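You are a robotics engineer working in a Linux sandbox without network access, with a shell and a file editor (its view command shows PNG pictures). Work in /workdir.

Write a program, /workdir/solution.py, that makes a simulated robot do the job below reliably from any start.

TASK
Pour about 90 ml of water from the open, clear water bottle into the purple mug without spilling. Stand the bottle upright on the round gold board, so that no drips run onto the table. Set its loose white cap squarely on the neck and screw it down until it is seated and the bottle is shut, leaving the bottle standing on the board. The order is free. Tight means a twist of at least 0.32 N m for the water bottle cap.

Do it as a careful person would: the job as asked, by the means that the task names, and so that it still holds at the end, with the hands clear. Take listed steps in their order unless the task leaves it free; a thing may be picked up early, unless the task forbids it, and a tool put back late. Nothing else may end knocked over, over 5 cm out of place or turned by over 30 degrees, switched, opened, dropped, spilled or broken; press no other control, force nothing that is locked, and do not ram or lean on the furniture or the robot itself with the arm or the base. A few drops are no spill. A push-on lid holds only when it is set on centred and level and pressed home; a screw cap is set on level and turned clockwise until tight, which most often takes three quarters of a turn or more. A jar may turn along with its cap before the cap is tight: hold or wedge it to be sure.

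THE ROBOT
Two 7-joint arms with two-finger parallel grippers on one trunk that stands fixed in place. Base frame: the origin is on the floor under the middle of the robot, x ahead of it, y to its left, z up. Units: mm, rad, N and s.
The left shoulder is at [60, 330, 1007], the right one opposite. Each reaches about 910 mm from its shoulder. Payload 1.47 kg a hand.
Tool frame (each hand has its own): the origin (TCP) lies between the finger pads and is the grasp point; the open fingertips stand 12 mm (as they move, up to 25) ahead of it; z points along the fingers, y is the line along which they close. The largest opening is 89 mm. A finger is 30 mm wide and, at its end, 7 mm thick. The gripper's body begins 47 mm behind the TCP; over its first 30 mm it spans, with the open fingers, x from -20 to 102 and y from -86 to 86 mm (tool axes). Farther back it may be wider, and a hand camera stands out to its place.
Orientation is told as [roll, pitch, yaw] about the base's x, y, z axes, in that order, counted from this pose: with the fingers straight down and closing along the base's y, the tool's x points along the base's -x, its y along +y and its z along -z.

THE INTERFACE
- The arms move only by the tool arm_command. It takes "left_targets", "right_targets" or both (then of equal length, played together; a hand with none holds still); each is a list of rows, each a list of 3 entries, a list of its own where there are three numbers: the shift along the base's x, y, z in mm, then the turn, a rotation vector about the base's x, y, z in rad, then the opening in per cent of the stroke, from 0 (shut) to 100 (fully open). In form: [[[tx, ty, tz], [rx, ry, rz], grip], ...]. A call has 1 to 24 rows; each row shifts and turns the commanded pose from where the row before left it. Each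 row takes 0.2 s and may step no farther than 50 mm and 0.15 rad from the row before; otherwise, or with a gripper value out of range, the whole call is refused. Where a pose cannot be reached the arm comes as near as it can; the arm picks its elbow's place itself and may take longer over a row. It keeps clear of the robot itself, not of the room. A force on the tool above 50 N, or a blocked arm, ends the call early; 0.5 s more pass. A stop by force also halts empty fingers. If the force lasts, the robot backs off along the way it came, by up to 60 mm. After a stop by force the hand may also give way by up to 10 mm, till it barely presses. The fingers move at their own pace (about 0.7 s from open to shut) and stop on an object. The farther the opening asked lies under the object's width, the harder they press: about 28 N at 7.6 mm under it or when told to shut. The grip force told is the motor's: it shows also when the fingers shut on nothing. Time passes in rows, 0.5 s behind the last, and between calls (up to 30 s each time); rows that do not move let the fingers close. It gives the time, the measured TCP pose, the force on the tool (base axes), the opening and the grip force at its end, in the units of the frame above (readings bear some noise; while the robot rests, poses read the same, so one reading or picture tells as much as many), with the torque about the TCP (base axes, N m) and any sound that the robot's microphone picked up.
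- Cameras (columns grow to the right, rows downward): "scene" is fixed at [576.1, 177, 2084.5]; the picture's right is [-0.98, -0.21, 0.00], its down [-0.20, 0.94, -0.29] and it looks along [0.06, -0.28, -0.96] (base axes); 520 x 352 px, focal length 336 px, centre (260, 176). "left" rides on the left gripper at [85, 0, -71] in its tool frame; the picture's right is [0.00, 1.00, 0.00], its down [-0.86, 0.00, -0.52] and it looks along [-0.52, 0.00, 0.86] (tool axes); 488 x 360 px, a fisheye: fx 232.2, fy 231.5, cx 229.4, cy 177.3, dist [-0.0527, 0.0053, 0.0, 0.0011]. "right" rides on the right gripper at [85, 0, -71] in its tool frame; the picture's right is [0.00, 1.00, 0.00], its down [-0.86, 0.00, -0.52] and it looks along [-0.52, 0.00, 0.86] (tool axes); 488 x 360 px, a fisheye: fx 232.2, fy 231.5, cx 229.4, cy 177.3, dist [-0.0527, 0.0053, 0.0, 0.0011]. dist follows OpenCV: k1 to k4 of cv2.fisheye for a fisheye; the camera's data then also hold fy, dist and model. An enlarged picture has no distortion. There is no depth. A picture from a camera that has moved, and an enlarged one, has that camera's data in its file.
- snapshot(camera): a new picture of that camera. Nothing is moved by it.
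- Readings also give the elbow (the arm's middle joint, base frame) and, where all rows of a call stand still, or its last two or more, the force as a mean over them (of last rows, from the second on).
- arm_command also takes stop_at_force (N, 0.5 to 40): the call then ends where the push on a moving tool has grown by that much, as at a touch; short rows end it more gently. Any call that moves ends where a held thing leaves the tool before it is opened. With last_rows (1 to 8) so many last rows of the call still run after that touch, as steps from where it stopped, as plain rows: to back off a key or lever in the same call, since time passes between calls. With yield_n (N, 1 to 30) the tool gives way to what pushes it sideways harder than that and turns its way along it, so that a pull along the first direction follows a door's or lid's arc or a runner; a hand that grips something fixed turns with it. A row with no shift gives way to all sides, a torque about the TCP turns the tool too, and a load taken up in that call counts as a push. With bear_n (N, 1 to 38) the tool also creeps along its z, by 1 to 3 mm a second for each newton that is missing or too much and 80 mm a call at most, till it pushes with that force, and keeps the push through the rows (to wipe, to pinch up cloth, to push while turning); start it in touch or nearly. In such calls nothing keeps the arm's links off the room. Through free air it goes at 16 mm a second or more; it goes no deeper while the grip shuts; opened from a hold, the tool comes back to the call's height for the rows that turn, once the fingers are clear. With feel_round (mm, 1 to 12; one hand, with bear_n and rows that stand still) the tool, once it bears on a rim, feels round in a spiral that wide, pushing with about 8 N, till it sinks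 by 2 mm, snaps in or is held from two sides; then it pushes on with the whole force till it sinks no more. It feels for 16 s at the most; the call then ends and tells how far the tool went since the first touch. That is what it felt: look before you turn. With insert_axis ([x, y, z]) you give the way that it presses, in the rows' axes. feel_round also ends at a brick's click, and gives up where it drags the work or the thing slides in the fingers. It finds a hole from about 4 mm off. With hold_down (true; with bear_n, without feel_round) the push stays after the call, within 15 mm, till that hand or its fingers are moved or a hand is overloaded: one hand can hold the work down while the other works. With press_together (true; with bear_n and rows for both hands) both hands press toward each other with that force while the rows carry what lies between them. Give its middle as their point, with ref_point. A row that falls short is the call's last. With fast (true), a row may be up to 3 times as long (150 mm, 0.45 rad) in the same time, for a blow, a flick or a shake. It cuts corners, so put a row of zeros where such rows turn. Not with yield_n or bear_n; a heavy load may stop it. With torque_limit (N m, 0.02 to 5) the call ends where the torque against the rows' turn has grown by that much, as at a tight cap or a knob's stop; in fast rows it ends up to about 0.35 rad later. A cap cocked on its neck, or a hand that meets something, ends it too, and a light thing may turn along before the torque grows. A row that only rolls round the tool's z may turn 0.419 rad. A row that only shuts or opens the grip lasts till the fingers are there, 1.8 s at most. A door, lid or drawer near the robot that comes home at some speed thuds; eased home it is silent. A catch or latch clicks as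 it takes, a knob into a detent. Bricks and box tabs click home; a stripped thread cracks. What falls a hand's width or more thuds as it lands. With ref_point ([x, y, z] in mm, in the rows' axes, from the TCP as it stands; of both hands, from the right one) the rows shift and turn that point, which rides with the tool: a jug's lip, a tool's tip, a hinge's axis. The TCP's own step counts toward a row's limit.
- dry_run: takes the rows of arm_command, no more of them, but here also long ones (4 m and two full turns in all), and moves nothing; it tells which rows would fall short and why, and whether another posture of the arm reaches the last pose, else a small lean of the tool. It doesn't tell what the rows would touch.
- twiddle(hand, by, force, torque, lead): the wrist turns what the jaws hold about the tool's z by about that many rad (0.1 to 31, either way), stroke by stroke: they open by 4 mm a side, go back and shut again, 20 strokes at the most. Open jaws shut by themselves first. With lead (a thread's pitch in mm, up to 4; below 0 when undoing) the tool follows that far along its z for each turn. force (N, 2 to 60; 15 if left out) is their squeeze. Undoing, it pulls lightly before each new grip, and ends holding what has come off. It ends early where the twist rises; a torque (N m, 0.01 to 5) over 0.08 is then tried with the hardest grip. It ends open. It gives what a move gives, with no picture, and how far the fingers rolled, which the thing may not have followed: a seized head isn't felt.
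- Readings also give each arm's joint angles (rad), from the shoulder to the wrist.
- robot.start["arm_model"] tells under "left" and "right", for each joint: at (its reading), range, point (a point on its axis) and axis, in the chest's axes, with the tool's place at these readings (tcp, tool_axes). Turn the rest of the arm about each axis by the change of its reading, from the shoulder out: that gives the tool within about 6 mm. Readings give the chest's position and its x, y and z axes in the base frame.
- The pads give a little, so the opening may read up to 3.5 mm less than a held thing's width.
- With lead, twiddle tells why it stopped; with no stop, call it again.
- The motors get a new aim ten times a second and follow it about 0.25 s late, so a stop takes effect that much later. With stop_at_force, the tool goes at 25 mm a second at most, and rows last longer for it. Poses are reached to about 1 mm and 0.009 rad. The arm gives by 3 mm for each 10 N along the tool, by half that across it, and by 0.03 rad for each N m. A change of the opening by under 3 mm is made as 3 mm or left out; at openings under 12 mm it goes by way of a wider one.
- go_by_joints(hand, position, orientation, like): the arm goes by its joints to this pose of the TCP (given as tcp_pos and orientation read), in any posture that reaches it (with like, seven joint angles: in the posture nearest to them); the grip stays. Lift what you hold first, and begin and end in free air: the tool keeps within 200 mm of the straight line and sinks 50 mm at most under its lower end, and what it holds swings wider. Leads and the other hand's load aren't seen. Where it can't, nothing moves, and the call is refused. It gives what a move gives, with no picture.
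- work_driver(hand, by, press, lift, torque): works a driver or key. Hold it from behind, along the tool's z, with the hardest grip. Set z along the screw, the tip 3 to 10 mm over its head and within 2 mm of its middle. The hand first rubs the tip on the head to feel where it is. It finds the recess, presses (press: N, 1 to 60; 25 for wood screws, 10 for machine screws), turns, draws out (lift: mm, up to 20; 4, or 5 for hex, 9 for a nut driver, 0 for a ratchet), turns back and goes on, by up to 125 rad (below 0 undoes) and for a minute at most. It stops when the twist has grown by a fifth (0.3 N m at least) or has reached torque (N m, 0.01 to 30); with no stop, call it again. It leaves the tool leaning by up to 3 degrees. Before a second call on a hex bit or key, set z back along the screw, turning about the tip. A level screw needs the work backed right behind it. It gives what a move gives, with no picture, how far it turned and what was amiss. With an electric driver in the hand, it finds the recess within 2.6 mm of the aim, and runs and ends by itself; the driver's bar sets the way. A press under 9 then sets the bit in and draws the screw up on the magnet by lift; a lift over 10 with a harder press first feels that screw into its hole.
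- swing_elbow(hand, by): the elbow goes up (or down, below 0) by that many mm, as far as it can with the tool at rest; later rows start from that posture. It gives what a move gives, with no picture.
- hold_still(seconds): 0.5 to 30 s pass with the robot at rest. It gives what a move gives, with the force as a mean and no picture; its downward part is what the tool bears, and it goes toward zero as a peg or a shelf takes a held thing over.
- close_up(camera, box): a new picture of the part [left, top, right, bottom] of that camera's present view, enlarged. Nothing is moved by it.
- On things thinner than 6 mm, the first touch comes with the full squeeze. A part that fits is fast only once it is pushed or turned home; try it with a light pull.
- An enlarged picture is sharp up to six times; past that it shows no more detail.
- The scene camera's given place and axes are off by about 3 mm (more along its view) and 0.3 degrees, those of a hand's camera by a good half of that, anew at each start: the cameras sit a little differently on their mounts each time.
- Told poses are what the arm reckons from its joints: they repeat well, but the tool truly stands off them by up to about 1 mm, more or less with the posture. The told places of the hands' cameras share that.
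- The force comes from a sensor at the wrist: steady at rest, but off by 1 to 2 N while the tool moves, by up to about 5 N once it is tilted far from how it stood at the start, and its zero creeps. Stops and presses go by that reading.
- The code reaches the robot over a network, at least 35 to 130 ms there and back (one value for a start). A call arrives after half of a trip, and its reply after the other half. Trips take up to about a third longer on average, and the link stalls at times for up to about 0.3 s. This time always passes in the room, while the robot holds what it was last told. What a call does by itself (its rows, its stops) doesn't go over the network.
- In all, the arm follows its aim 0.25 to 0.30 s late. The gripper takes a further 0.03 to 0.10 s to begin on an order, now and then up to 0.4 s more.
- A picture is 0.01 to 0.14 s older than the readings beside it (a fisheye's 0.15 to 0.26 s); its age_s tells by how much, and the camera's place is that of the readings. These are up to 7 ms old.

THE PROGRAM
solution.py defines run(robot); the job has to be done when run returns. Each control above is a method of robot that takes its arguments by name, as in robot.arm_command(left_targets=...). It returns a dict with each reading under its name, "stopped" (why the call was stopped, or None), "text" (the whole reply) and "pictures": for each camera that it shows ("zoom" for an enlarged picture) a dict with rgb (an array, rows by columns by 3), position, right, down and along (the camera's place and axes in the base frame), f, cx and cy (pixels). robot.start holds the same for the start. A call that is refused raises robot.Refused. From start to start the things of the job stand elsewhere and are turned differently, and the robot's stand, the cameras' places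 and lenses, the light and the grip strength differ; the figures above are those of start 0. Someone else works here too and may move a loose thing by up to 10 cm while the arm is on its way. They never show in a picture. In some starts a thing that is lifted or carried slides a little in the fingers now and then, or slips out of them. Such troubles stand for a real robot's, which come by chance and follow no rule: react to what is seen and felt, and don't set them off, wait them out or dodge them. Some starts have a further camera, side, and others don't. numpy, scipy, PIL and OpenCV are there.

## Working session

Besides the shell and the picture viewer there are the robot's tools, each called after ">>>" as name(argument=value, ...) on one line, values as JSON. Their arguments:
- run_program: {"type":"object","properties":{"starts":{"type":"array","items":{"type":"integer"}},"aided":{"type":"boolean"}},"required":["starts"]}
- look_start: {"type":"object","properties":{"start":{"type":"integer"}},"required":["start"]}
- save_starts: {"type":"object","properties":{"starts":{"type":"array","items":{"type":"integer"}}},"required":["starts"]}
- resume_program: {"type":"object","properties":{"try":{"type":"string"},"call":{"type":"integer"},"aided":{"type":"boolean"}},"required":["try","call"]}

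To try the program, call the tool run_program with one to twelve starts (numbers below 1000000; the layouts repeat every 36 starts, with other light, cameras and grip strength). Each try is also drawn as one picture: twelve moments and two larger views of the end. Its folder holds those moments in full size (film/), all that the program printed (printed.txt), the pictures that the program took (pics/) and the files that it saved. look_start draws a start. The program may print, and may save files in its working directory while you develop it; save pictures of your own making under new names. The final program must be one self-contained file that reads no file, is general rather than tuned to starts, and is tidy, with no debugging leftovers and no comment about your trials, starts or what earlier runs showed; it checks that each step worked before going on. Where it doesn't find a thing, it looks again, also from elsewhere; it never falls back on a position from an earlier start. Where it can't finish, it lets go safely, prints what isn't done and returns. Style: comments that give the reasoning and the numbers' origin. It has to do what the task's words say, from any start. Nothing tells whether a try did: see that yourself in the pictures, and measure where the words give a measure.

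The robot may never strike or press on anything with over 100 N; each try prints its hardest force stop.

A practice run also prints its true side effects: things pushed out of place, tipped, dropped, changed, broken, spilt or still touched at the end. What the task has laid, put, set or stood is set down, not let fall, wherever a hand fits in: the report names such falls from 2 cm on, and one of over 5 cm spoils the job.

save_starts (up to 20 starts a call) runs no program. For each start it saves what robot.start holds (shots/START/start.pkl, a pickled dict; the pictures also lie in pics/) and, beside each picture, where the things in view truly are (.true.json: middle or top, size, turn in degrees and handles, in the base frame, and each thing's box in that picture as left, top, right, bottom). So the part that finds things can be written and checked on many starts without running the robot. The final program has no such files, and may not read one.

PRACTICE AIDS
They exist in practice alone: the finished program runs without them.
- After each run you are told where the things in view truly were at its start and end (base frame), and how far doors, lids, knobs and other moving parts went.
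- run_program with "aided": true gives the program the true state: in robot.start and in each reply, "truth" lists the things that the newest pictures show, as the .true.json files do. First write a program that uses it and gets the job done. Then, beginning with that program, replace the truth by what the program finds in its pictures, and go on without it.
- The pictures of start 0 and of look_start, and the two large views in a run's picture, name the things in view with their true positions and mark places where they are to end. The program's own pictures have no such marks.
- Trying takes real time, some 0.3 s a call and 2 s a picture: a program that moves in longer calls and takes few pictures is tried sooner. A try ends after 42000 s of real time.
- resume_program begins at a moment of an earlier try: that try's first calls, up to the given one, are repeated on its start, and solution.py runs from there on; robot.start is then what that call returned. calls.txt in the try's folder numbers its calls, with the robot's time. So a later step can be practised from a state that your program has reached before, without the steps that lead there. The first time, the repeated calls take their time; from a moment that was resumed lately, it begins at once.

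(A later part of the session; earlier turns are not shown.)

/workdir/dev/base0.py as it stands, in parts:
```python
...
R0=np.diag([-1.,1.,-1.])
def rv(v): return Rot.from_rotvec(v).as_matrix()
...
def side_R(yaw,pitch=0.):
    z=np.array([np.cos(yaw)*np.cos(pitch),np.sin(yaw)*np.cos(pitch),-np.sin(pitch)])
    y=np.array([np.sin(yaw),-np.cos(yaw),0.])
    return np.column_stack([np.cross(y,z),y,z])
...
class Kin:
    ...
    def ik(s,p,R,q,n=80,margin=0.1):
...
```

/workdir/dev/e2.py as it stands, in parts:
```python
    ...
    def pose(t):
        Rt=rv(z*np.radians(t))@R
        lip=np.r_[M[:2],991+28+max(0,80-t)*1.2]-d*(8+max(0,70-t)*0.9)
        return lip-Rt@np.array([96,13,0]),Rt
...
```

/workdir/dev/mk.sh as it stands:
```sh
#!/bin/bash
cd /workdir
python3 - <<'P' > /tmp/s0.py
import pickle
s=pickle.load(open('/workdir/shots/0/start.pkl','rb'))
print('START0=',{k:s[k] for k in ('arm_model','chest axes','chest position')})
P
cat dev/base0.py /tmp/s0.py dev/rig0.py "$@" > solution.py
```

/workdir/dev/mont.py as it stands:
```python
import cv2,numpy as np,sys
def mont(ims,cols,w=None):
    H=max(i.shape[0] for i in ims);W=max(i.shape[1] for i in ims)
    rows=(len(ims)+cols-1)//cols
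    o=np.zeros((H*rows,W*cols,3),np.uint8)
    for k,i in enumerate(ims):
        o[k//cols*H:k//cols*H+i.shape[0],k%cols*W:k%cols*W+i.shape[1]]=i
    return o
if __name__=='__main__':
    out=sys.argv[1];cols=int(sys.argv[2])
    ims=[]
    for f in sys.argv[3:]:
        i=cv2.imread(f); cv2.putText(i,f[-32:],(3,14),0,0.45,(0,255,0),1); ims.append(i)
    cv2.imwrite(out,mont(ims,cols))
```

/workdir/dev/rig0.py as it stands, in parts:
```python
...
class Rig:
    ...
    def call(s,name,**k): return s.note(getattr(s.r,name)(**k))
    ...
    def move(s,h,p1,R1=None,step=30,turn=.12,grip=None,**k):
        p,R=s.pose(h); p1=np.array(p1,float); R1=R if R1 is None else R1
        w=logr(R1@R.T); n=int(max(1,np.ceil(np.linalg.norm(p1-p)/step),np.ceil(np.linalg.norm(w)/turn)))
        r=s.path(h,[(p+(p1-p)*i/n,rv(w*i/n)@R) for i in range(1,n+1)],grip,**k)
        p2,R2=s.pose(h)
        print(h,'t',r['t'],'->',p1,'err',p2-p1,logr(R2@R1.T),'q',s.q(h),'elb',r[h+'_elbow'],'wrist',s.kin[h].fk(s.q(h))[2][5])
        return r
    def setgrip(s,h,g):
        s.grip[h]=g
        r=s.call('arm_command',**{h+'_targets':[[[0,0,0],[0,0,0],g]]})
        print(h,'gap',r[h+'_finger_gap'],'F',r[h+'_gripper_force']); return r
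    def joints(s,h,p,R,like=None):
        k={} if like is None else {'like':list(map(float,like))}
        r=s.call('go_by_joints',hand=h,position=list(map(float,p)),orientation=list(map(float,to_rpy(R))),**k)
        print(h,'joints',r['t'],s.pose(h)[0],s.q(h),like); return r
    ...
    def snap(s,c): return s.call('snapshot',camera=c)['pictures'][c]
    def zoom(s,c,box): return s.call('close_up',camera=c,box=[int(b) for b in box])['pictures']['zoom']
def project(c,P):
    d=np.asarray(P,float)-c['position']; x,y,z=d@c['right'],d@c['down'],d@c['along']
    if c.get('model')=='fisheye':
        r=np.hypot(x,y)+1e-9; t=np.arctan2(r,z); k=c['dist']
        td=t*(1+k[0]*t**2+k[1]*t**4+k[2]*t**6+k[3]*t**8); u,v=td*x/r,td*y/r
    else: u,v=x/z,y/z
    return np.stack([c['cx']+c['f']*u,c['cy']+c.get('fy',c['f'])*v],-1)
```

View /workdir/dev/m1.png

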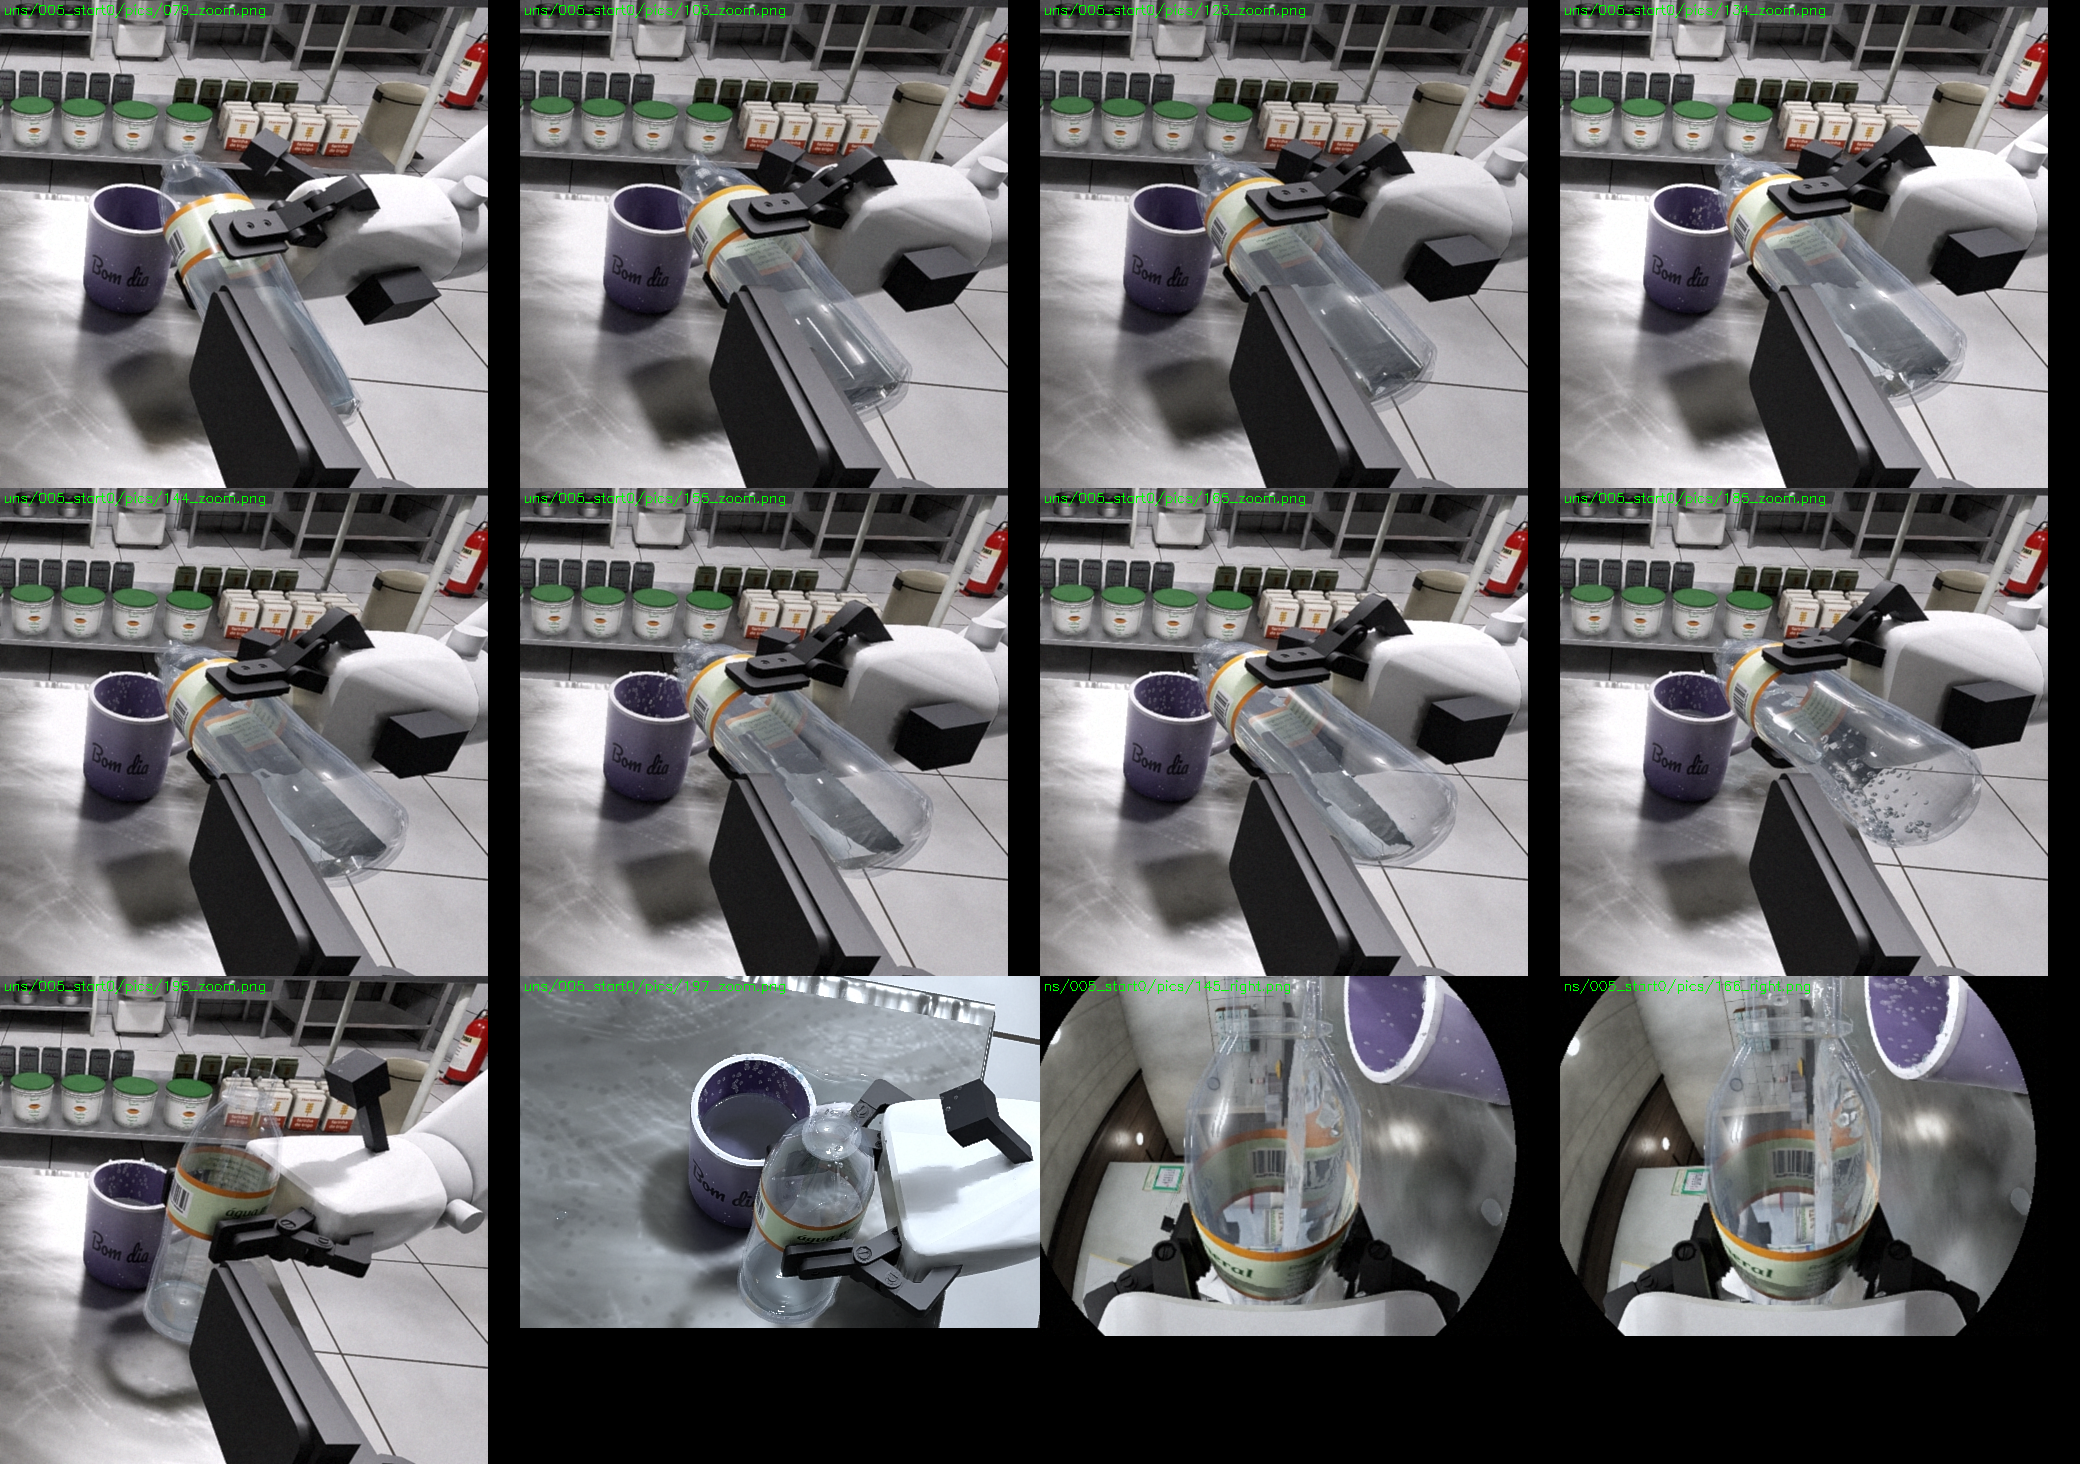

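```bash
cd /workdir; python3 - <<'E'
import cv2,numpy as np
a=cv2.imread('runs/005_start0/pics/197_zoom.png'); a=cv2.resize(a,None,fx=2.4,fy=2.4,interpolation=cv2.INTER_CUBIC)
b=cv2.imread('runs/005_start0/pics/145_right.png')[:200,200:]; b=cv2.resize(b,None,fx=2.1,fy=2.1,interpolation=cv2.INTER_CUBIC)
c=cv2.imread('runs/005_start0/pics/165_zoom.png')[120:320,60:348]; c=cv2.resize(c,None,fx=2.1,fy=2.1,interpolation=cv2.INTER_CUBIC)
r=np.vstack([b,c]); H=min(a.shape[0],r.shape[0])
cv2.imwrite('dev/m1.png',np.hstack([a[:H],r[:H]]))
E
```

```text
(no output)
```

View /workdir/dev/m1.png

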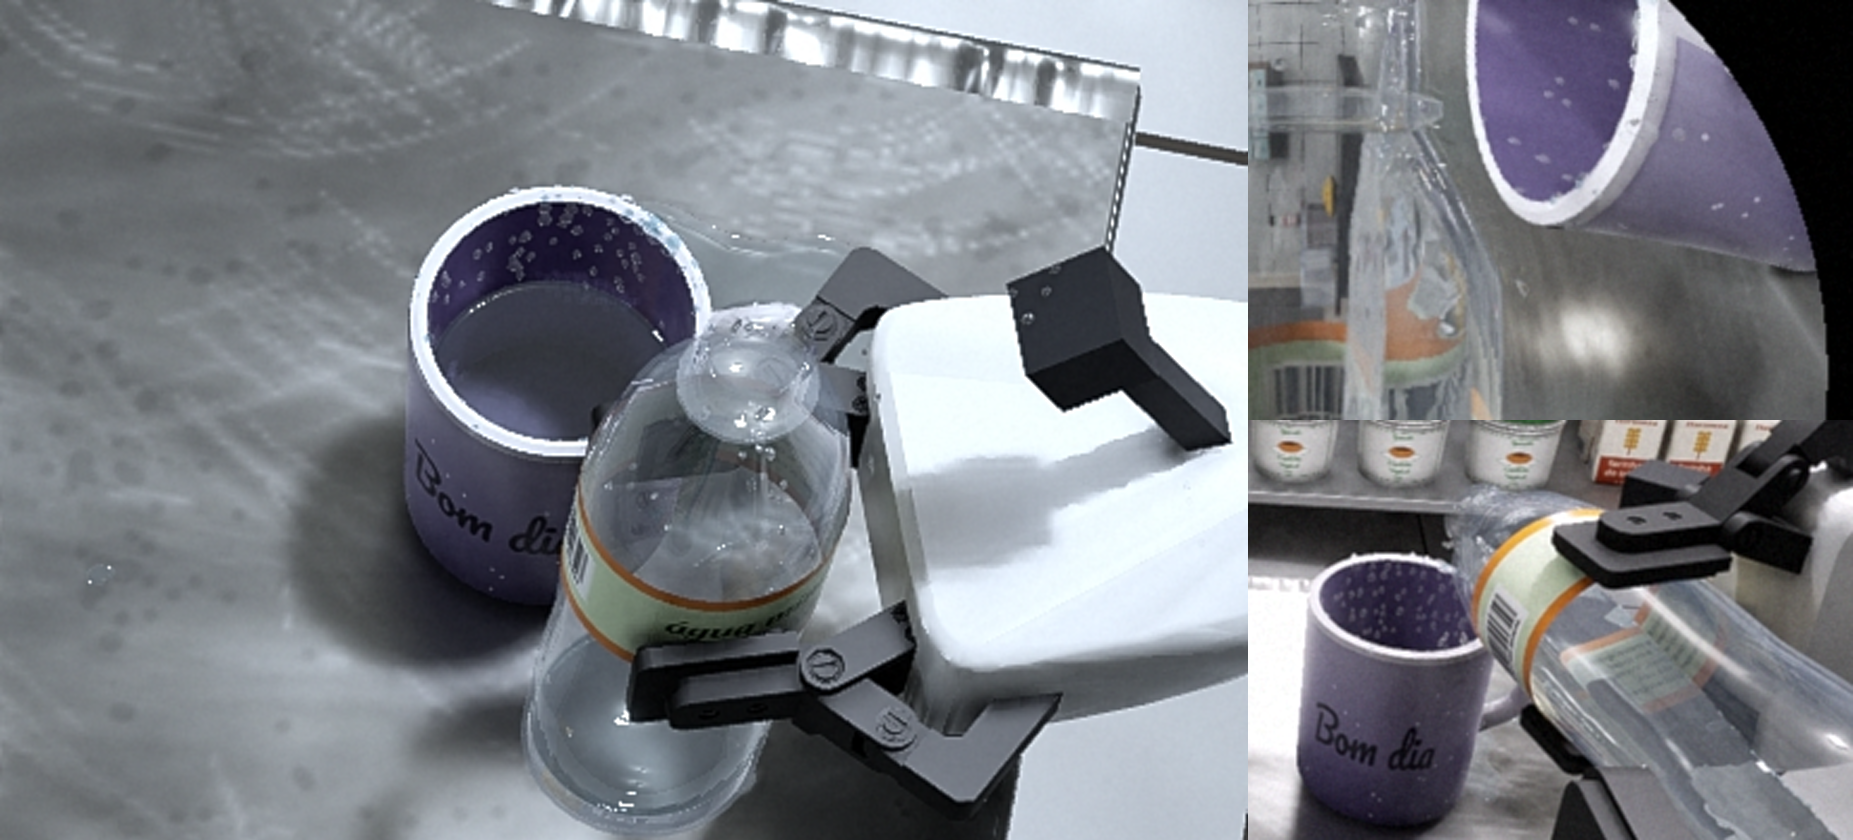

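View /workdir/runs/005_start0/film.png

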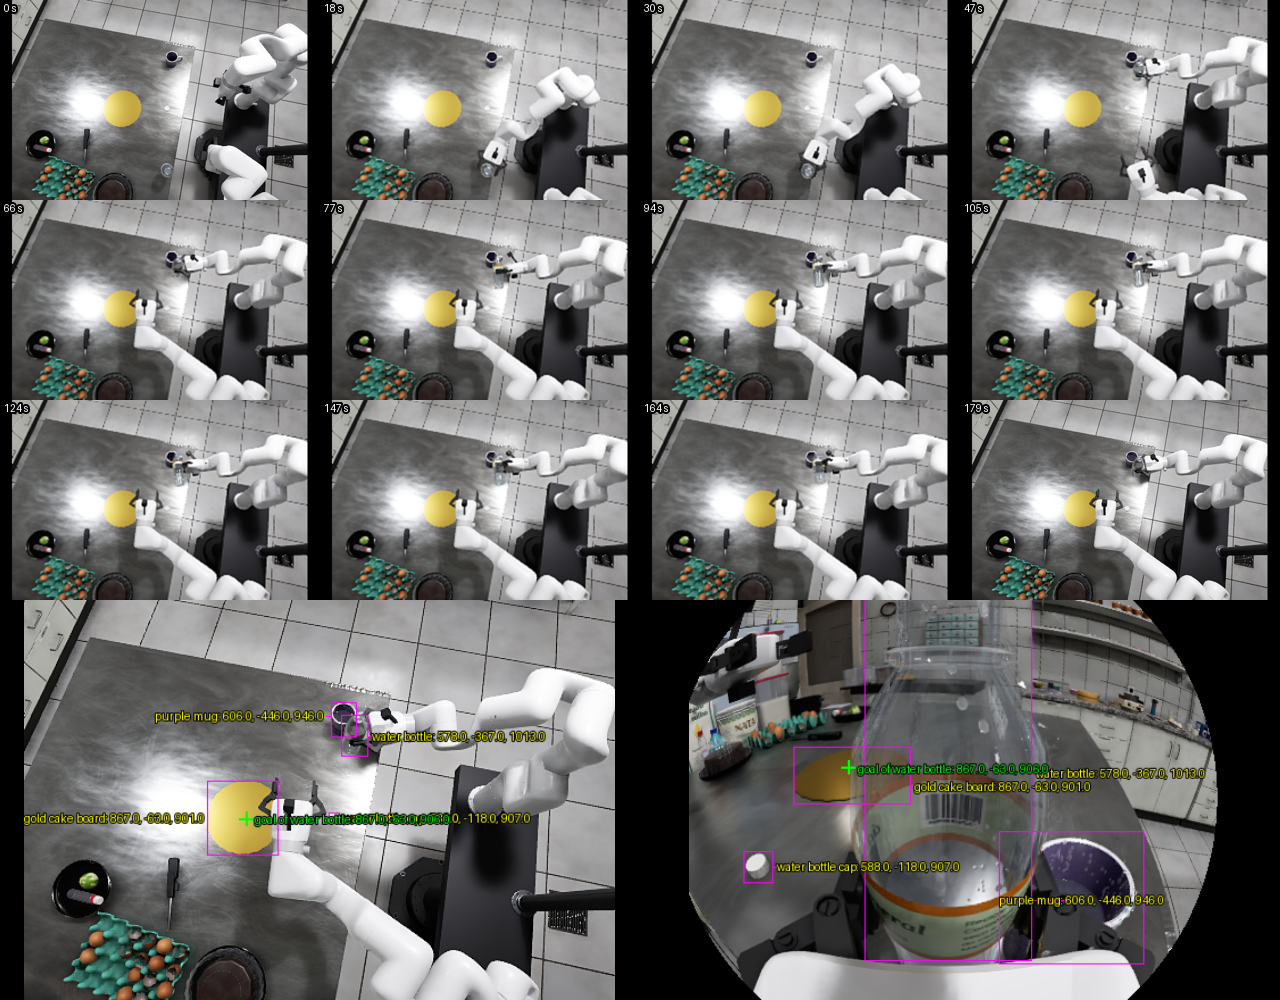

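```bash
cd /workdir; cat > dev/e3.py <<'E'
def zoom_at(g,cam,c,P,half):
    u,v=project(c,P); H,W=c['rgb'].shape[:2]
    return g.zoom(cam,[max(0,u-half),max(0,v-half),min(W,u+half),min(H,v+half)])
def down_R(yaw): return rv([0,0,yaw])@R0
def brief(r):
    print('  ',' | '.join(l for l in r['text'].split('\n') if not any(k in l for k in ('chest','elbow','joint angles'))))
def run(robot):
    g=Rig(robot); T=g.truth
    B=np.array(T['water bottle']['centre']); C=np.array(T['water bottle cap']['centre'])
    sh=np.array([60,-330,1007.])
    def rad(p): return np.arctan2(p[1]-sh[1],p[0]-sh[0])
    p=np.array([430,-330,1220.]); R=side_R(rad(p)+.5)
    q=g.kin['right'].ik(p,R,[0.2,0.1,-0.1,2.3,2.3,1.0,-2.5]); 
    g.joints('right',p,R,q)
    Rl=down_R(-0.7)
    g.move('left',C+[-40,40,160],Rl)
    c=g.snap('left'); zoom_at(g,'left',c,C,40)
    g.move('left',C+[0,0,70],Rl,grip=55)
    c=g.snap('left'); zoom_at(g,'left',c,C,60)
    brief(g.move('left',C+[0,0,5],Rl,stop_at_force=4))
    z=g.pose('left')[0][2]
    g.move('left',np.r_[C[:2],z+4],Rl)
    g.snap('left')
    g.setgrip('left',28)
    brief(g.last)
    g.move('left',C+[-40,40,140],Rl)
    c=g.snap('left');zoom_at(g,'left',c,g.pose('left')[0]-[0,0,15],60); print(T['water bottle cap'],g.pose('left')[0])
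    g.move('left',[400,300,1280],Rl)
    g.move('left',[330,480,1260],down_R(0.3))
    R=side_R(rad(B)+.45); G=np.array([B[0],B[1],1015.])
    g.move('right',G-R[:,2]*200+[0,0,100],R)
    g.move('right',G-R[:,2]*100,R)
    g.move('right',G,R,step=20)
    g.setgrip('right',60)
    g.move('right',G+[0,0,30],R,step=10)
    S=np.array([500,60,1045.]); R=side_R(rad(S)+.45)
    g.move('right',S,R)
    g.snap('right'); b=T['water bottle']; print(b,g.pose('right')[0])
    N=np.array(b['centre'])+[0,0,105.5]
    g.move('left',N+[0,30,110],down_R(-0.6))
    g.move('left',N+[0,0,60],down_R(-0.6))
    c=g.snap('left'); zoom_at(g,'left',c,N,60); print(T['water bottle cap'],T['water bottle'],g.pose('left')[0])
    off=np.array(T['water bottle cap']['centre'])-g.pose('left')[0]; off[2]=0
    g.move('left',N-off+[0,0,32])
    c=g.snap('left'); zoom_at(g,'left',c,N,60); g.snap('right')
    brief(g.move('left',N-off+[0,0,0],stop_at_force=4))
    c=g.snap('left'); zoom_at(g,'left',c,N,60); g.snap('right');print(T['water bottle cap'],T['water bottle'],g.pose('left')[0])
E
dev/mk.sh dev/e3.py
```

```text
(no output)
```

>>> run_program(starts=[0], aided=true)

```text
start 0: the program ran to its end; ended at 44 s after 35 calls; force stops 0; side effects: water bottle is still touched; water bottle/cap is still touched; picture: runs/006_start0/film.png
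truly, at the start (base frame, mm): water bottle middle [520.0, 235.0, 1006.0], turned -71.0 degrees; purple mug middle [606.0, -446.0, 946.0], turned -161.0 degrees; gold cake board middle [867.0, -63.0, 901.0], turned 20.0 degrees; water bottle cap middle [588.0, -118.0, 907.0], turned 0.0 degrees
truly, at the end (base frame, mm): water bottle middle [500.0, 60.0, 1033.0], turned -81.0 degrees; purple mug middle [606.0, -446.0, 946.0], turned -161.0 degrees; gold cake board middle [867.0, -63.0, 901.0], turned 20.0 degrees; water bottle cap middle [501.0, 61.0, 1138.0], turned 13.0 degrees
4  0.028  2.334  2.32   0.97  -2.595] elb [112.0, -301.1, 1299.0] wrist [ 368.644 -152.583 1110.663]
{'name': 'water bottle', 'centre': [501.0, 61.0, 1037.0], 'size': [65.0, 63.0, 212.0], 'yaw': -81.0, 'tilt': 0, 'foot_top_z': [931.0, 1142.0]} [ 500.9   59.8 1045.4]
left t 39.6 -> [ 501.    91.  1252.5] err [-1.6  1.7 -1.4] [ 0.005 -0.009  0.003] q [ 0.185  0.67   1.435  0.401 -1.026  2.327 -2.998] elb [235.4, 243.9, 1232.0] wrist [ 440.665  142.844 1497.798]
left t 40.6 -> [ 501.    61.  1202.5] err [ 1.3 -0.4  1.5] [-0.001  0.007 -0.002] q [-0.127  0.731  1.653  0.845 -0.899  2.138 -2.787] elb [258.0, 303.0, 1228.1] wrist [ 459.683  122.457 1451.577]
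{'name': 'water bottle cap', 'centre': [502.0, 60.0, 1184.0], 'size': [32.0, 32.0, 14.0], 'yaw': 13.0, 'tilt': 0, 'foot_top_z': [1177.0, 1191.0]} {'name': 'water bottle', 'centre': [501.0, 61.0, 1036.0], 'size': [65.0, 63.0, 212.0], 'yaw': -81.0, 'tilt': 0, 'foot_top_z': [930.0, 1142.0]} [ 502.3   60.6 1204. ]
left t 41.7 -> [ 501.3   61.6 1174.5] err [ 0.3 -0.2 -0.3] [ 0.     0.    -0.002] q [-0.293  0.763  1.728  1.07  -0.857  2.032 -2.728] elb [263.2, 337.1, 1224.9] wrist [ 463.354  125.861 1420.856]
STOPPED stopped in row 2 (left hand): the force on the tool changed by as much as was asked; the commanded pose now lies on the row's line, as far along as the tool got
left t 43.6 -> [ 501.3   61.6 1142.5] err [-0.2 -0.4 15.2] [-0.002  0.001  0.   ] q [-0.358  0.78   1.751  1.164 -0.845  1.979 -2.705] elb [264.8, 351.0, 1222.1] wrist [ 464.812  128.012 1404.577]
   t: 43.6 | left_tcp_pos: [501.1, 61.2, 1157.7] | left_orientation: [-0.007, 0.005, -0.604] | left_ft_force: [-0.2, -0.3, 1.2] | left_torque: [-0.08, 0.02, 0.0] | left_finger_gap: 31.6 | left_gripper_force: 21.3 | right_tcp_pos: [500.3, 60.3, 1042.9] | right_orientation: [-0.433, 1.566, -2.401] | right_ft_force: [-0.8, 0.8, -5.7] | right_torque: [0.28, -0.12, -0.13] | right_finger_gap: 59.5 | right_gripper_force: 17.4 | left joints allow a turn about the tool's z of: [0.349, -6.109] | stopped in row 2 (left hand): the force on the tool changed by as much as was asked; the commanded pose now lies on the row's line, as far along as the tool got
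{'name': 'water bottle cap', 'centre': [501.0, 61.0, 1138.0], 'size': [32.0, 32.0, 14.0], 'yaw': 13.0, 'tilt': 0, 'foot_top_z': [1130.0, 1145.0]} {'name': 'water bottle', 'centre': [500.0, 60.0, 1033.0], 'size': [65.0, 63.0, 212.0], 'yaw': -81.0, 'tilt': 1, 'foot_top_z': [927.0, 1139.0]} [ 501.1   61.2 1157.7]
```

```bash
cd /workdir; cut -c1-420 runs/006_start0/printed.txt | head -18; cat runs/006_start0/calls.txt | tr '\n' ';'; python3 dev/mont.py dev/m1.png 4 $(ls runs/006_start0/pics/*.png | tail -n +4)
```

```text
right joints 2.7 [ 429.5 -330.7 1219.4] [ 0.065 -1.066 -0.237  2.728  1.541  0.539 -1.777] [ 0.073 -1.065 -0.237  2.726  1.534  0.53  -1.768]
left t 6.3 -> [ 548.  -78. 1067.] err [ 0.4 -0.1  1. ] [0.003 0.001 0.002] q [ 0.55   0.733  0.349  0.721 -0.234  1.717 -3.06 ] elb [249.0, 192.9, 1192.1] wrist [ 494.762  -25.131 1315.305]
left t 8.8 -> [ 588. -118.  977.] err [-3.2  6.1  5.2] [-0.002 -0.002 -0.   ] q [ 0.634  1.089  0.391  0.337 -0.351  1.735 -3.081] elb [274.8, 146.9, 1100.0] wrist [ 529.177  -58.978 1228.458]
STOPPED stopped in row 3 (left hand): the force on the tool changed by as much as was asked; the commanded pose now lies on the row's line, as far along as the tool got
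left t 12.8 -> [ 588. -118.  912.] err [ 0.1  1.  11. ] [0.    0.    0.002] q [ 0.408  1.042  0.794  0.749 -0.665  1.529 -2.923] elb [293.9, 188.1, 1122.9] wrist [ 542.234  -56.507 1169.334]
   t: 12.8 | left_tcp_pos: [588.1, -117.0, 923.0] | left_orientation: [0.0, 0.0, -0.698] | left_ft_force: [-0.2, 0.4, 0.8] | left_torque: [-0.02, 0.0, 0.0] | left_finger_gap: 48.7 | left_gripper_force: 0.0 | right_tcp_pos: [429.7, -330.0, 1219.9] | right_orientation: [2.433, 1.569, -0.208] | right_ft_force: [-1.2, 0.4, -2.1] | right_torque: [0.11, -0.28, -0.09] | right_finger_gap: 88.7 | right_gripper_force: 0.0 | le
left t 13.6 -> [ 588. -118.  927.] err [0.  0.2 0. ] [0. 0. 0.] q [ 0.422  1.047  0.791  0.723 -0.665  1.545 -2.929] elb [293.1, 185.0, 1121.9] wrist [ 541.239  -58.498 1173.012]
left gap 31.9 F 22.0
   t: 15.4 | left_tcp_pos: [588.0, -117.8, 927.0] | left_orientation: [0.0, 0.0, -0.707] | left_ft_force: [0.1, 0.0, 0.0] | left_mean force: [0.08, -0.02, 0.1] | left_torque: [0.02, 0.01, 0.0] | left_finger_gap: 31.9 | left_gripper_force: 22.0 | right_tcp_pos: [429.8, -330.0, 1219.8] | right_orientation: [2.433, 1.569, -0.208] | right_ft_force: [-1.0, 0.3, -1.9] | right_mean force: [-1.05, 0.37, -2.03] | right_torque
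left t 17.1 -> [ 548.  -78. 1047.] err [0.2 0.4 0.2] [-0.001 -0.006  0.003] q [ 0.295  0.771  0.862  0.885 -0.565  1.67  -2.913] elb [267.1, 225.1, 1192.9] wrist [ 500.495  -17.034 1293.86 ]
{'name': 'water bottle cap', 'centre': [548.0, -78.0, 1027.0], 'size': [32.0, 32.0, 14.0], 'yaw': 1.0, 'tilt': 0, 'foot_top_z': [1020.0, 1034.0]} [ 548.2  -77.6 1047.2]
left t 21.0 -> [ 400.  300. 1280.] err [-1.1 -0.5 -0.8] [0.003 0.004 0.002] q [-1.047  0.794  2.384  1.218 -0.796  2.393 -2.971] elb [182.0, 470.1, 1240.1] wrist [ 350.68   356.371 1526.134]
left t 23.4 -> [ 330.  480. 1260.] err [-0.7  0.2 -0.4] [-0.005 -0.007 -0.003] q [-1.628  0.972  2.552  1.407 -0.803  2.44  -2.365] elb [76.9, 548.9, 1208.0] wrist [ 259.657  515.891 1506.063]
right t 26.6 -> [ 473.759   40.419 1115.   ] err [ 0.041  0.481 -0.5  ] [0.    0.    0.001] q [ 0.468 -0.138 -0.021  2.334  2.011  1.035 -2.321] elb [71.1, -325.9, 1304.2] wrist [ 361.929 -185.754 1166.734]
right t 28.2 -> [ 496.88   137.709 1015.   ] err [ 0.22  -0.009 -0.1  ] [ 0.     0.    -0.002] q [ 0.546  0.257  0.066  2.135  2.253  1.026 -2.597] elb [165.0, -261.9, 1277.0] wrist [ 401.014  -93.244 1079.292]
right t 29.8 -> [ 520.  235. 1015.] err [0.  0.2 0.5] [ 0.     0.    -0.001] q [ 0.649  0.485  0.113  1.789  2.321  0.855 -2.594] elb [202.1, -215.0, 1241.9] wrist [ 424.457    3.602 1080.536]
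right gap 59.5 F 17.5
right t 32.9 -> [ 520.  235. 1045.] err [-0.3 -0.3 -0.7] [ 0.    -0.     0.001] q [ 0.653  0.438  0.117  1.778  2.29   0.813 -2.536] elb [192.8, -221.0, 1250.0] wrist [ 420.109    4.768 1107.169]
1 2.7 s go_by_joints;2 6.3 s arm_command;3 6.4 s snapshot;4 6.4 s close_up;5 8.8 s arm_command;6 8.9 s snapshot;7 8.9 s close_up;8 12.8 s arm_command;9 13.6 s arm_command;10 13.6 s snapshot;11 15.4 s arm_command;12 17.1 s arm_command;13 17.1 s snapshot;14 17.2 s close_up;15 21.0 s arm_command;16 23.4 s arm_command;17 26.6 s arm_command;18 28.2 s arm_command;19 29.8 s arm_command;20 31.7 s arm_command;21 32.9 s arm_command;22 34.9 s arm_command;23 35.0 s snapshot;24 39.6 s arm_command;25 40.6 s arm_command;26 40.7 s snapshot;27 40.8 s close_up;28 41.7 s arm_command;29 41.8 s snapshot;30 41.9 s close_up;31 41.9 s snapshot;32 43.6 s arm_command;33 43.7 s snapshot;34 43.8 s close_up;35 43.8 s snapshot;
```

View /workdir/dev/m1.png

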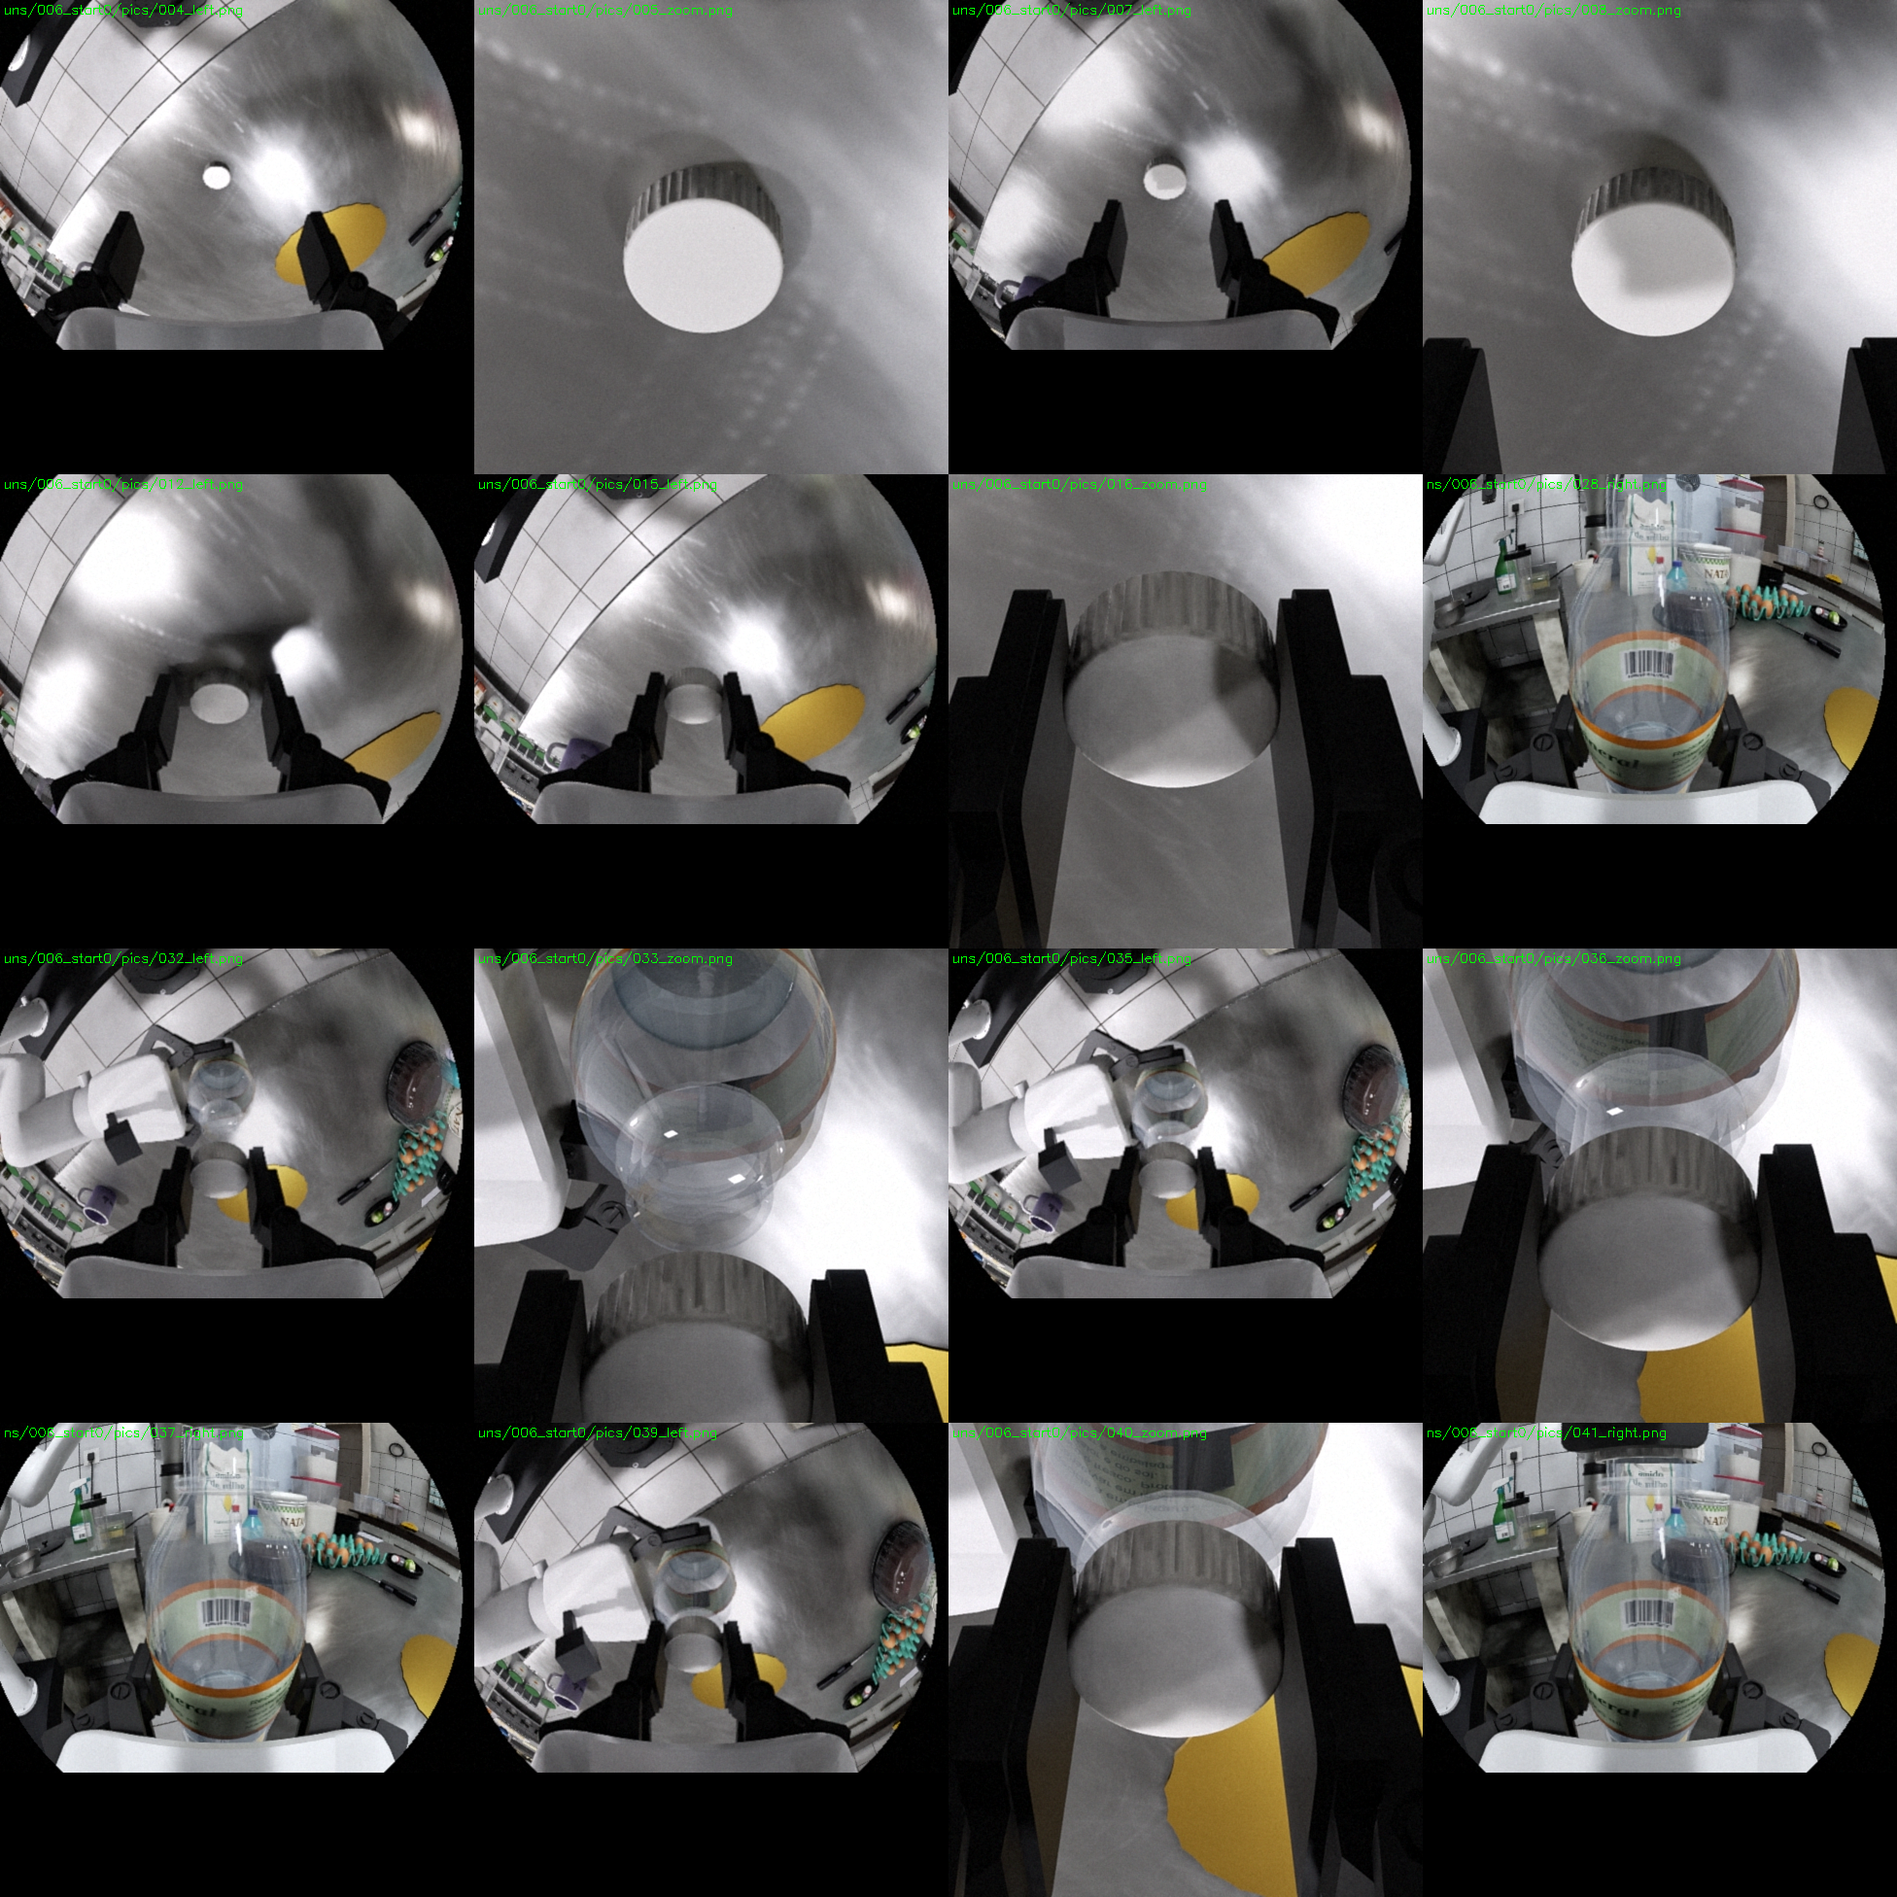

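```bash
cd /workdir; cat > dev/e4.py <<'E'
def zoom_at(g,cam,c,P,half):
    u,v=project(c,P); H,W=c['rgb'].shape[:2]
    return g.zoom(cam,[max(0,u-half),max(0,v-half),min(W,u+half),min(H,v+half)])
def brief(r):
    print('  ',' | '.join(l for l in r['text'].split('\n') if not any(k in l for k in ('chest','elbow','joint angles'))))
def run(robot):
    g=Rig(robot); T=g.truth; g.grip={'left':28,'right':60}
    def tr(): print([(T[k]['centre'],T[k]['yaw'],T[k]['tilt']) for k in ('water bottle','water bottle cap')],{k:v for k,v in T['water bottle cap'].items() if k not in ('name','centre','size','yaw')})
    brief(g.call('hold_still',seconds=1))
    for i in range(3):
        r=g.call('twiddle',hand='left',by=8,force=20,torque=0.42,lead=2.7); brief(r)
        g.snap('left'); g.snap('right'); tr()
E
dev/mk.sh dev/e4.py
```

```text
(no output)
```

>>> resume_program(try="runs/006_start0", call=35, aided=true)

```text
start 0: the program ran to its end; ended at 105 s after 10 calls; force stops 0; side effects: water bottle is still touched; picture: runs/007_start0/film.png
truly, at the start (base frame, mm): water bottle middle [520.0, 235.0, 1006.0], turned -71.0 degrees; purple mug middle [606.0, -446.0, 946.0], turned -161.0 degrees; gold cake board middle [867.0, -63.0, 901.0], turned 20.0 degrees; water bottle cap middle [588.0, -118.0, 907.0], turned 0.0 degrees
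truly, at the end (base frame, mm): water bottle middle [499.0, 59.0, 1032.0], turned -88.0 degrees; purple mug middle [606.0, -446.0, 946.0], turned -161.0 degrees; gold cake board middle [867.0, -63.0, 901.0], turned 20.0 degrees; water bottle cap middle [500.0, 59.0, 1133.0], turned 96.0 degrees
64, -2.482] | right_ft_force: [-0.5, 1.0, -4.1] | right_mean force: [-0.55, 1.07, -4.43] | right_torque: [0.28, -0.11, -0.13] | right_finger_gap: 59.5 | right_gripper_force: 17.6
STOPPED the twist at the wrist rose to the torque asked for
   t: 81.2 | left_tcp_pos: [500.6, 61.2, 1154.8] | left_orientation: [0.007, -0.005, 1.73] | left_ft_force: [0.0, -0.1, 0.2] | left_mean force: [-0.32, 0.27, 0.19] | left_torque: [0.02, -0.02, 0.01] | left_finger_gap: 47.7 | left_gripper_force: 0.0 | right_tcp_pos: [500.0, 60.2, 1042.2] | right_orientation: [-0.312, 1.564, -2.283] | right_ft_force: [-1.0, 0.8, -4.4] | right_mean force: [-0.63, 0.49, -4.44] | right_torque: [0.26, -0.14, -0.14] | right_finger_gap: 58.9 | right_gripper_force: 15.6 | fingers rolled: 4.573 | strokes: 4 | stopped: the twist at the wrist rose to the torque asked for
[([499.0, 59.0, 1032.0], -88.0, 1), ([500.0, 60.0, 1134.0], 99.0, 1)] {'tilt': 1, 'foot_top_z': [1126.0, 1141.0]}
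STOPPED the twist at the wrist rose to the torque asked for
   t: 93.2 | left_tcp_pos: [500.8, 61.5, 1154.8] | left_orientation: [0.012, 0.0, 1.644] | left_ft_force: [0.0, -0.1, 0.0] | left_mean force: [-0.24, -0.07, 0.03] | left_torque: [0.03, -0.02, 0.0] | left_finger_gap: 48.0 | left_gripper_force: 0.1 | right_tcp_pos: [500.0, 60.2, 1042.3] | right_orientation: [-0.311, 1.564, -2.279] | right_ft_force: [-1.1, 1.0, -4.5] | right_mean force: [-0.82, 0.89, -4.47] | right_torque: [0.27, -0.14, -0.17] | right_finger_gap: 58.9 | right_gripper_force: 16.3 | fingers rolled: 0.017 | strokes: 2 | stopped: the twist at the wrist rose to the torque asked for
[([499.0, 58.0, 1032.0], -87.0, 0), ([500.0, 59.0, 1134.0], 97.0, 0)] {'tilt': 0, 'foot_top_z': [1126.0, 1141.0]}
STOPPED the twist at the wrist rose to the torque asked for
   t: 105.1 | left_tcp_pos: [500.5, 61.6, 1154.8] | left_orientation: [0.015, -0.003, 1.561] | left_ft_force: [0.1, 0.0, -0.1] | left_mean force: [-0.03, 0.01, -0.09] | left_torque: [0.02, -0.01, 0.0] | left_finger_gap: 48.0 | left_gripper_force: 0.1 | right_tcp_pos: [500.0, 60.2, 1042.3] | right_orientation: [-0.307, 1.564, -2.278] | right_ft_force: [-0.9, 0.9, -4.6] | right_mean force: [-0.9, 0.79, -4.53] | right_torque: [0.28, -0.15, -0.15] | right_finger_gap: 58.9 | right_gripper_force: 15.3 | fingers rolled: 0.017 | strokes: 2 | stopped: the twist at the wrist rose to the torque asked for
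[([499.0, 59.0, 1032.0], -88.0, 1), ([500.0, 59.0, 1133.0], 96.0, 1)] {'tilt': 1, 'foot_top_z': [1126.0, 1141.0]}
```

```bash
cd /workdir; python3 dev/mont.py dev/m1.png 3 $(ls runs/007_start0/pics/*.png | tail -n 2) runs/006_start0/pics/041_right.png
```

```text
(no output)
```

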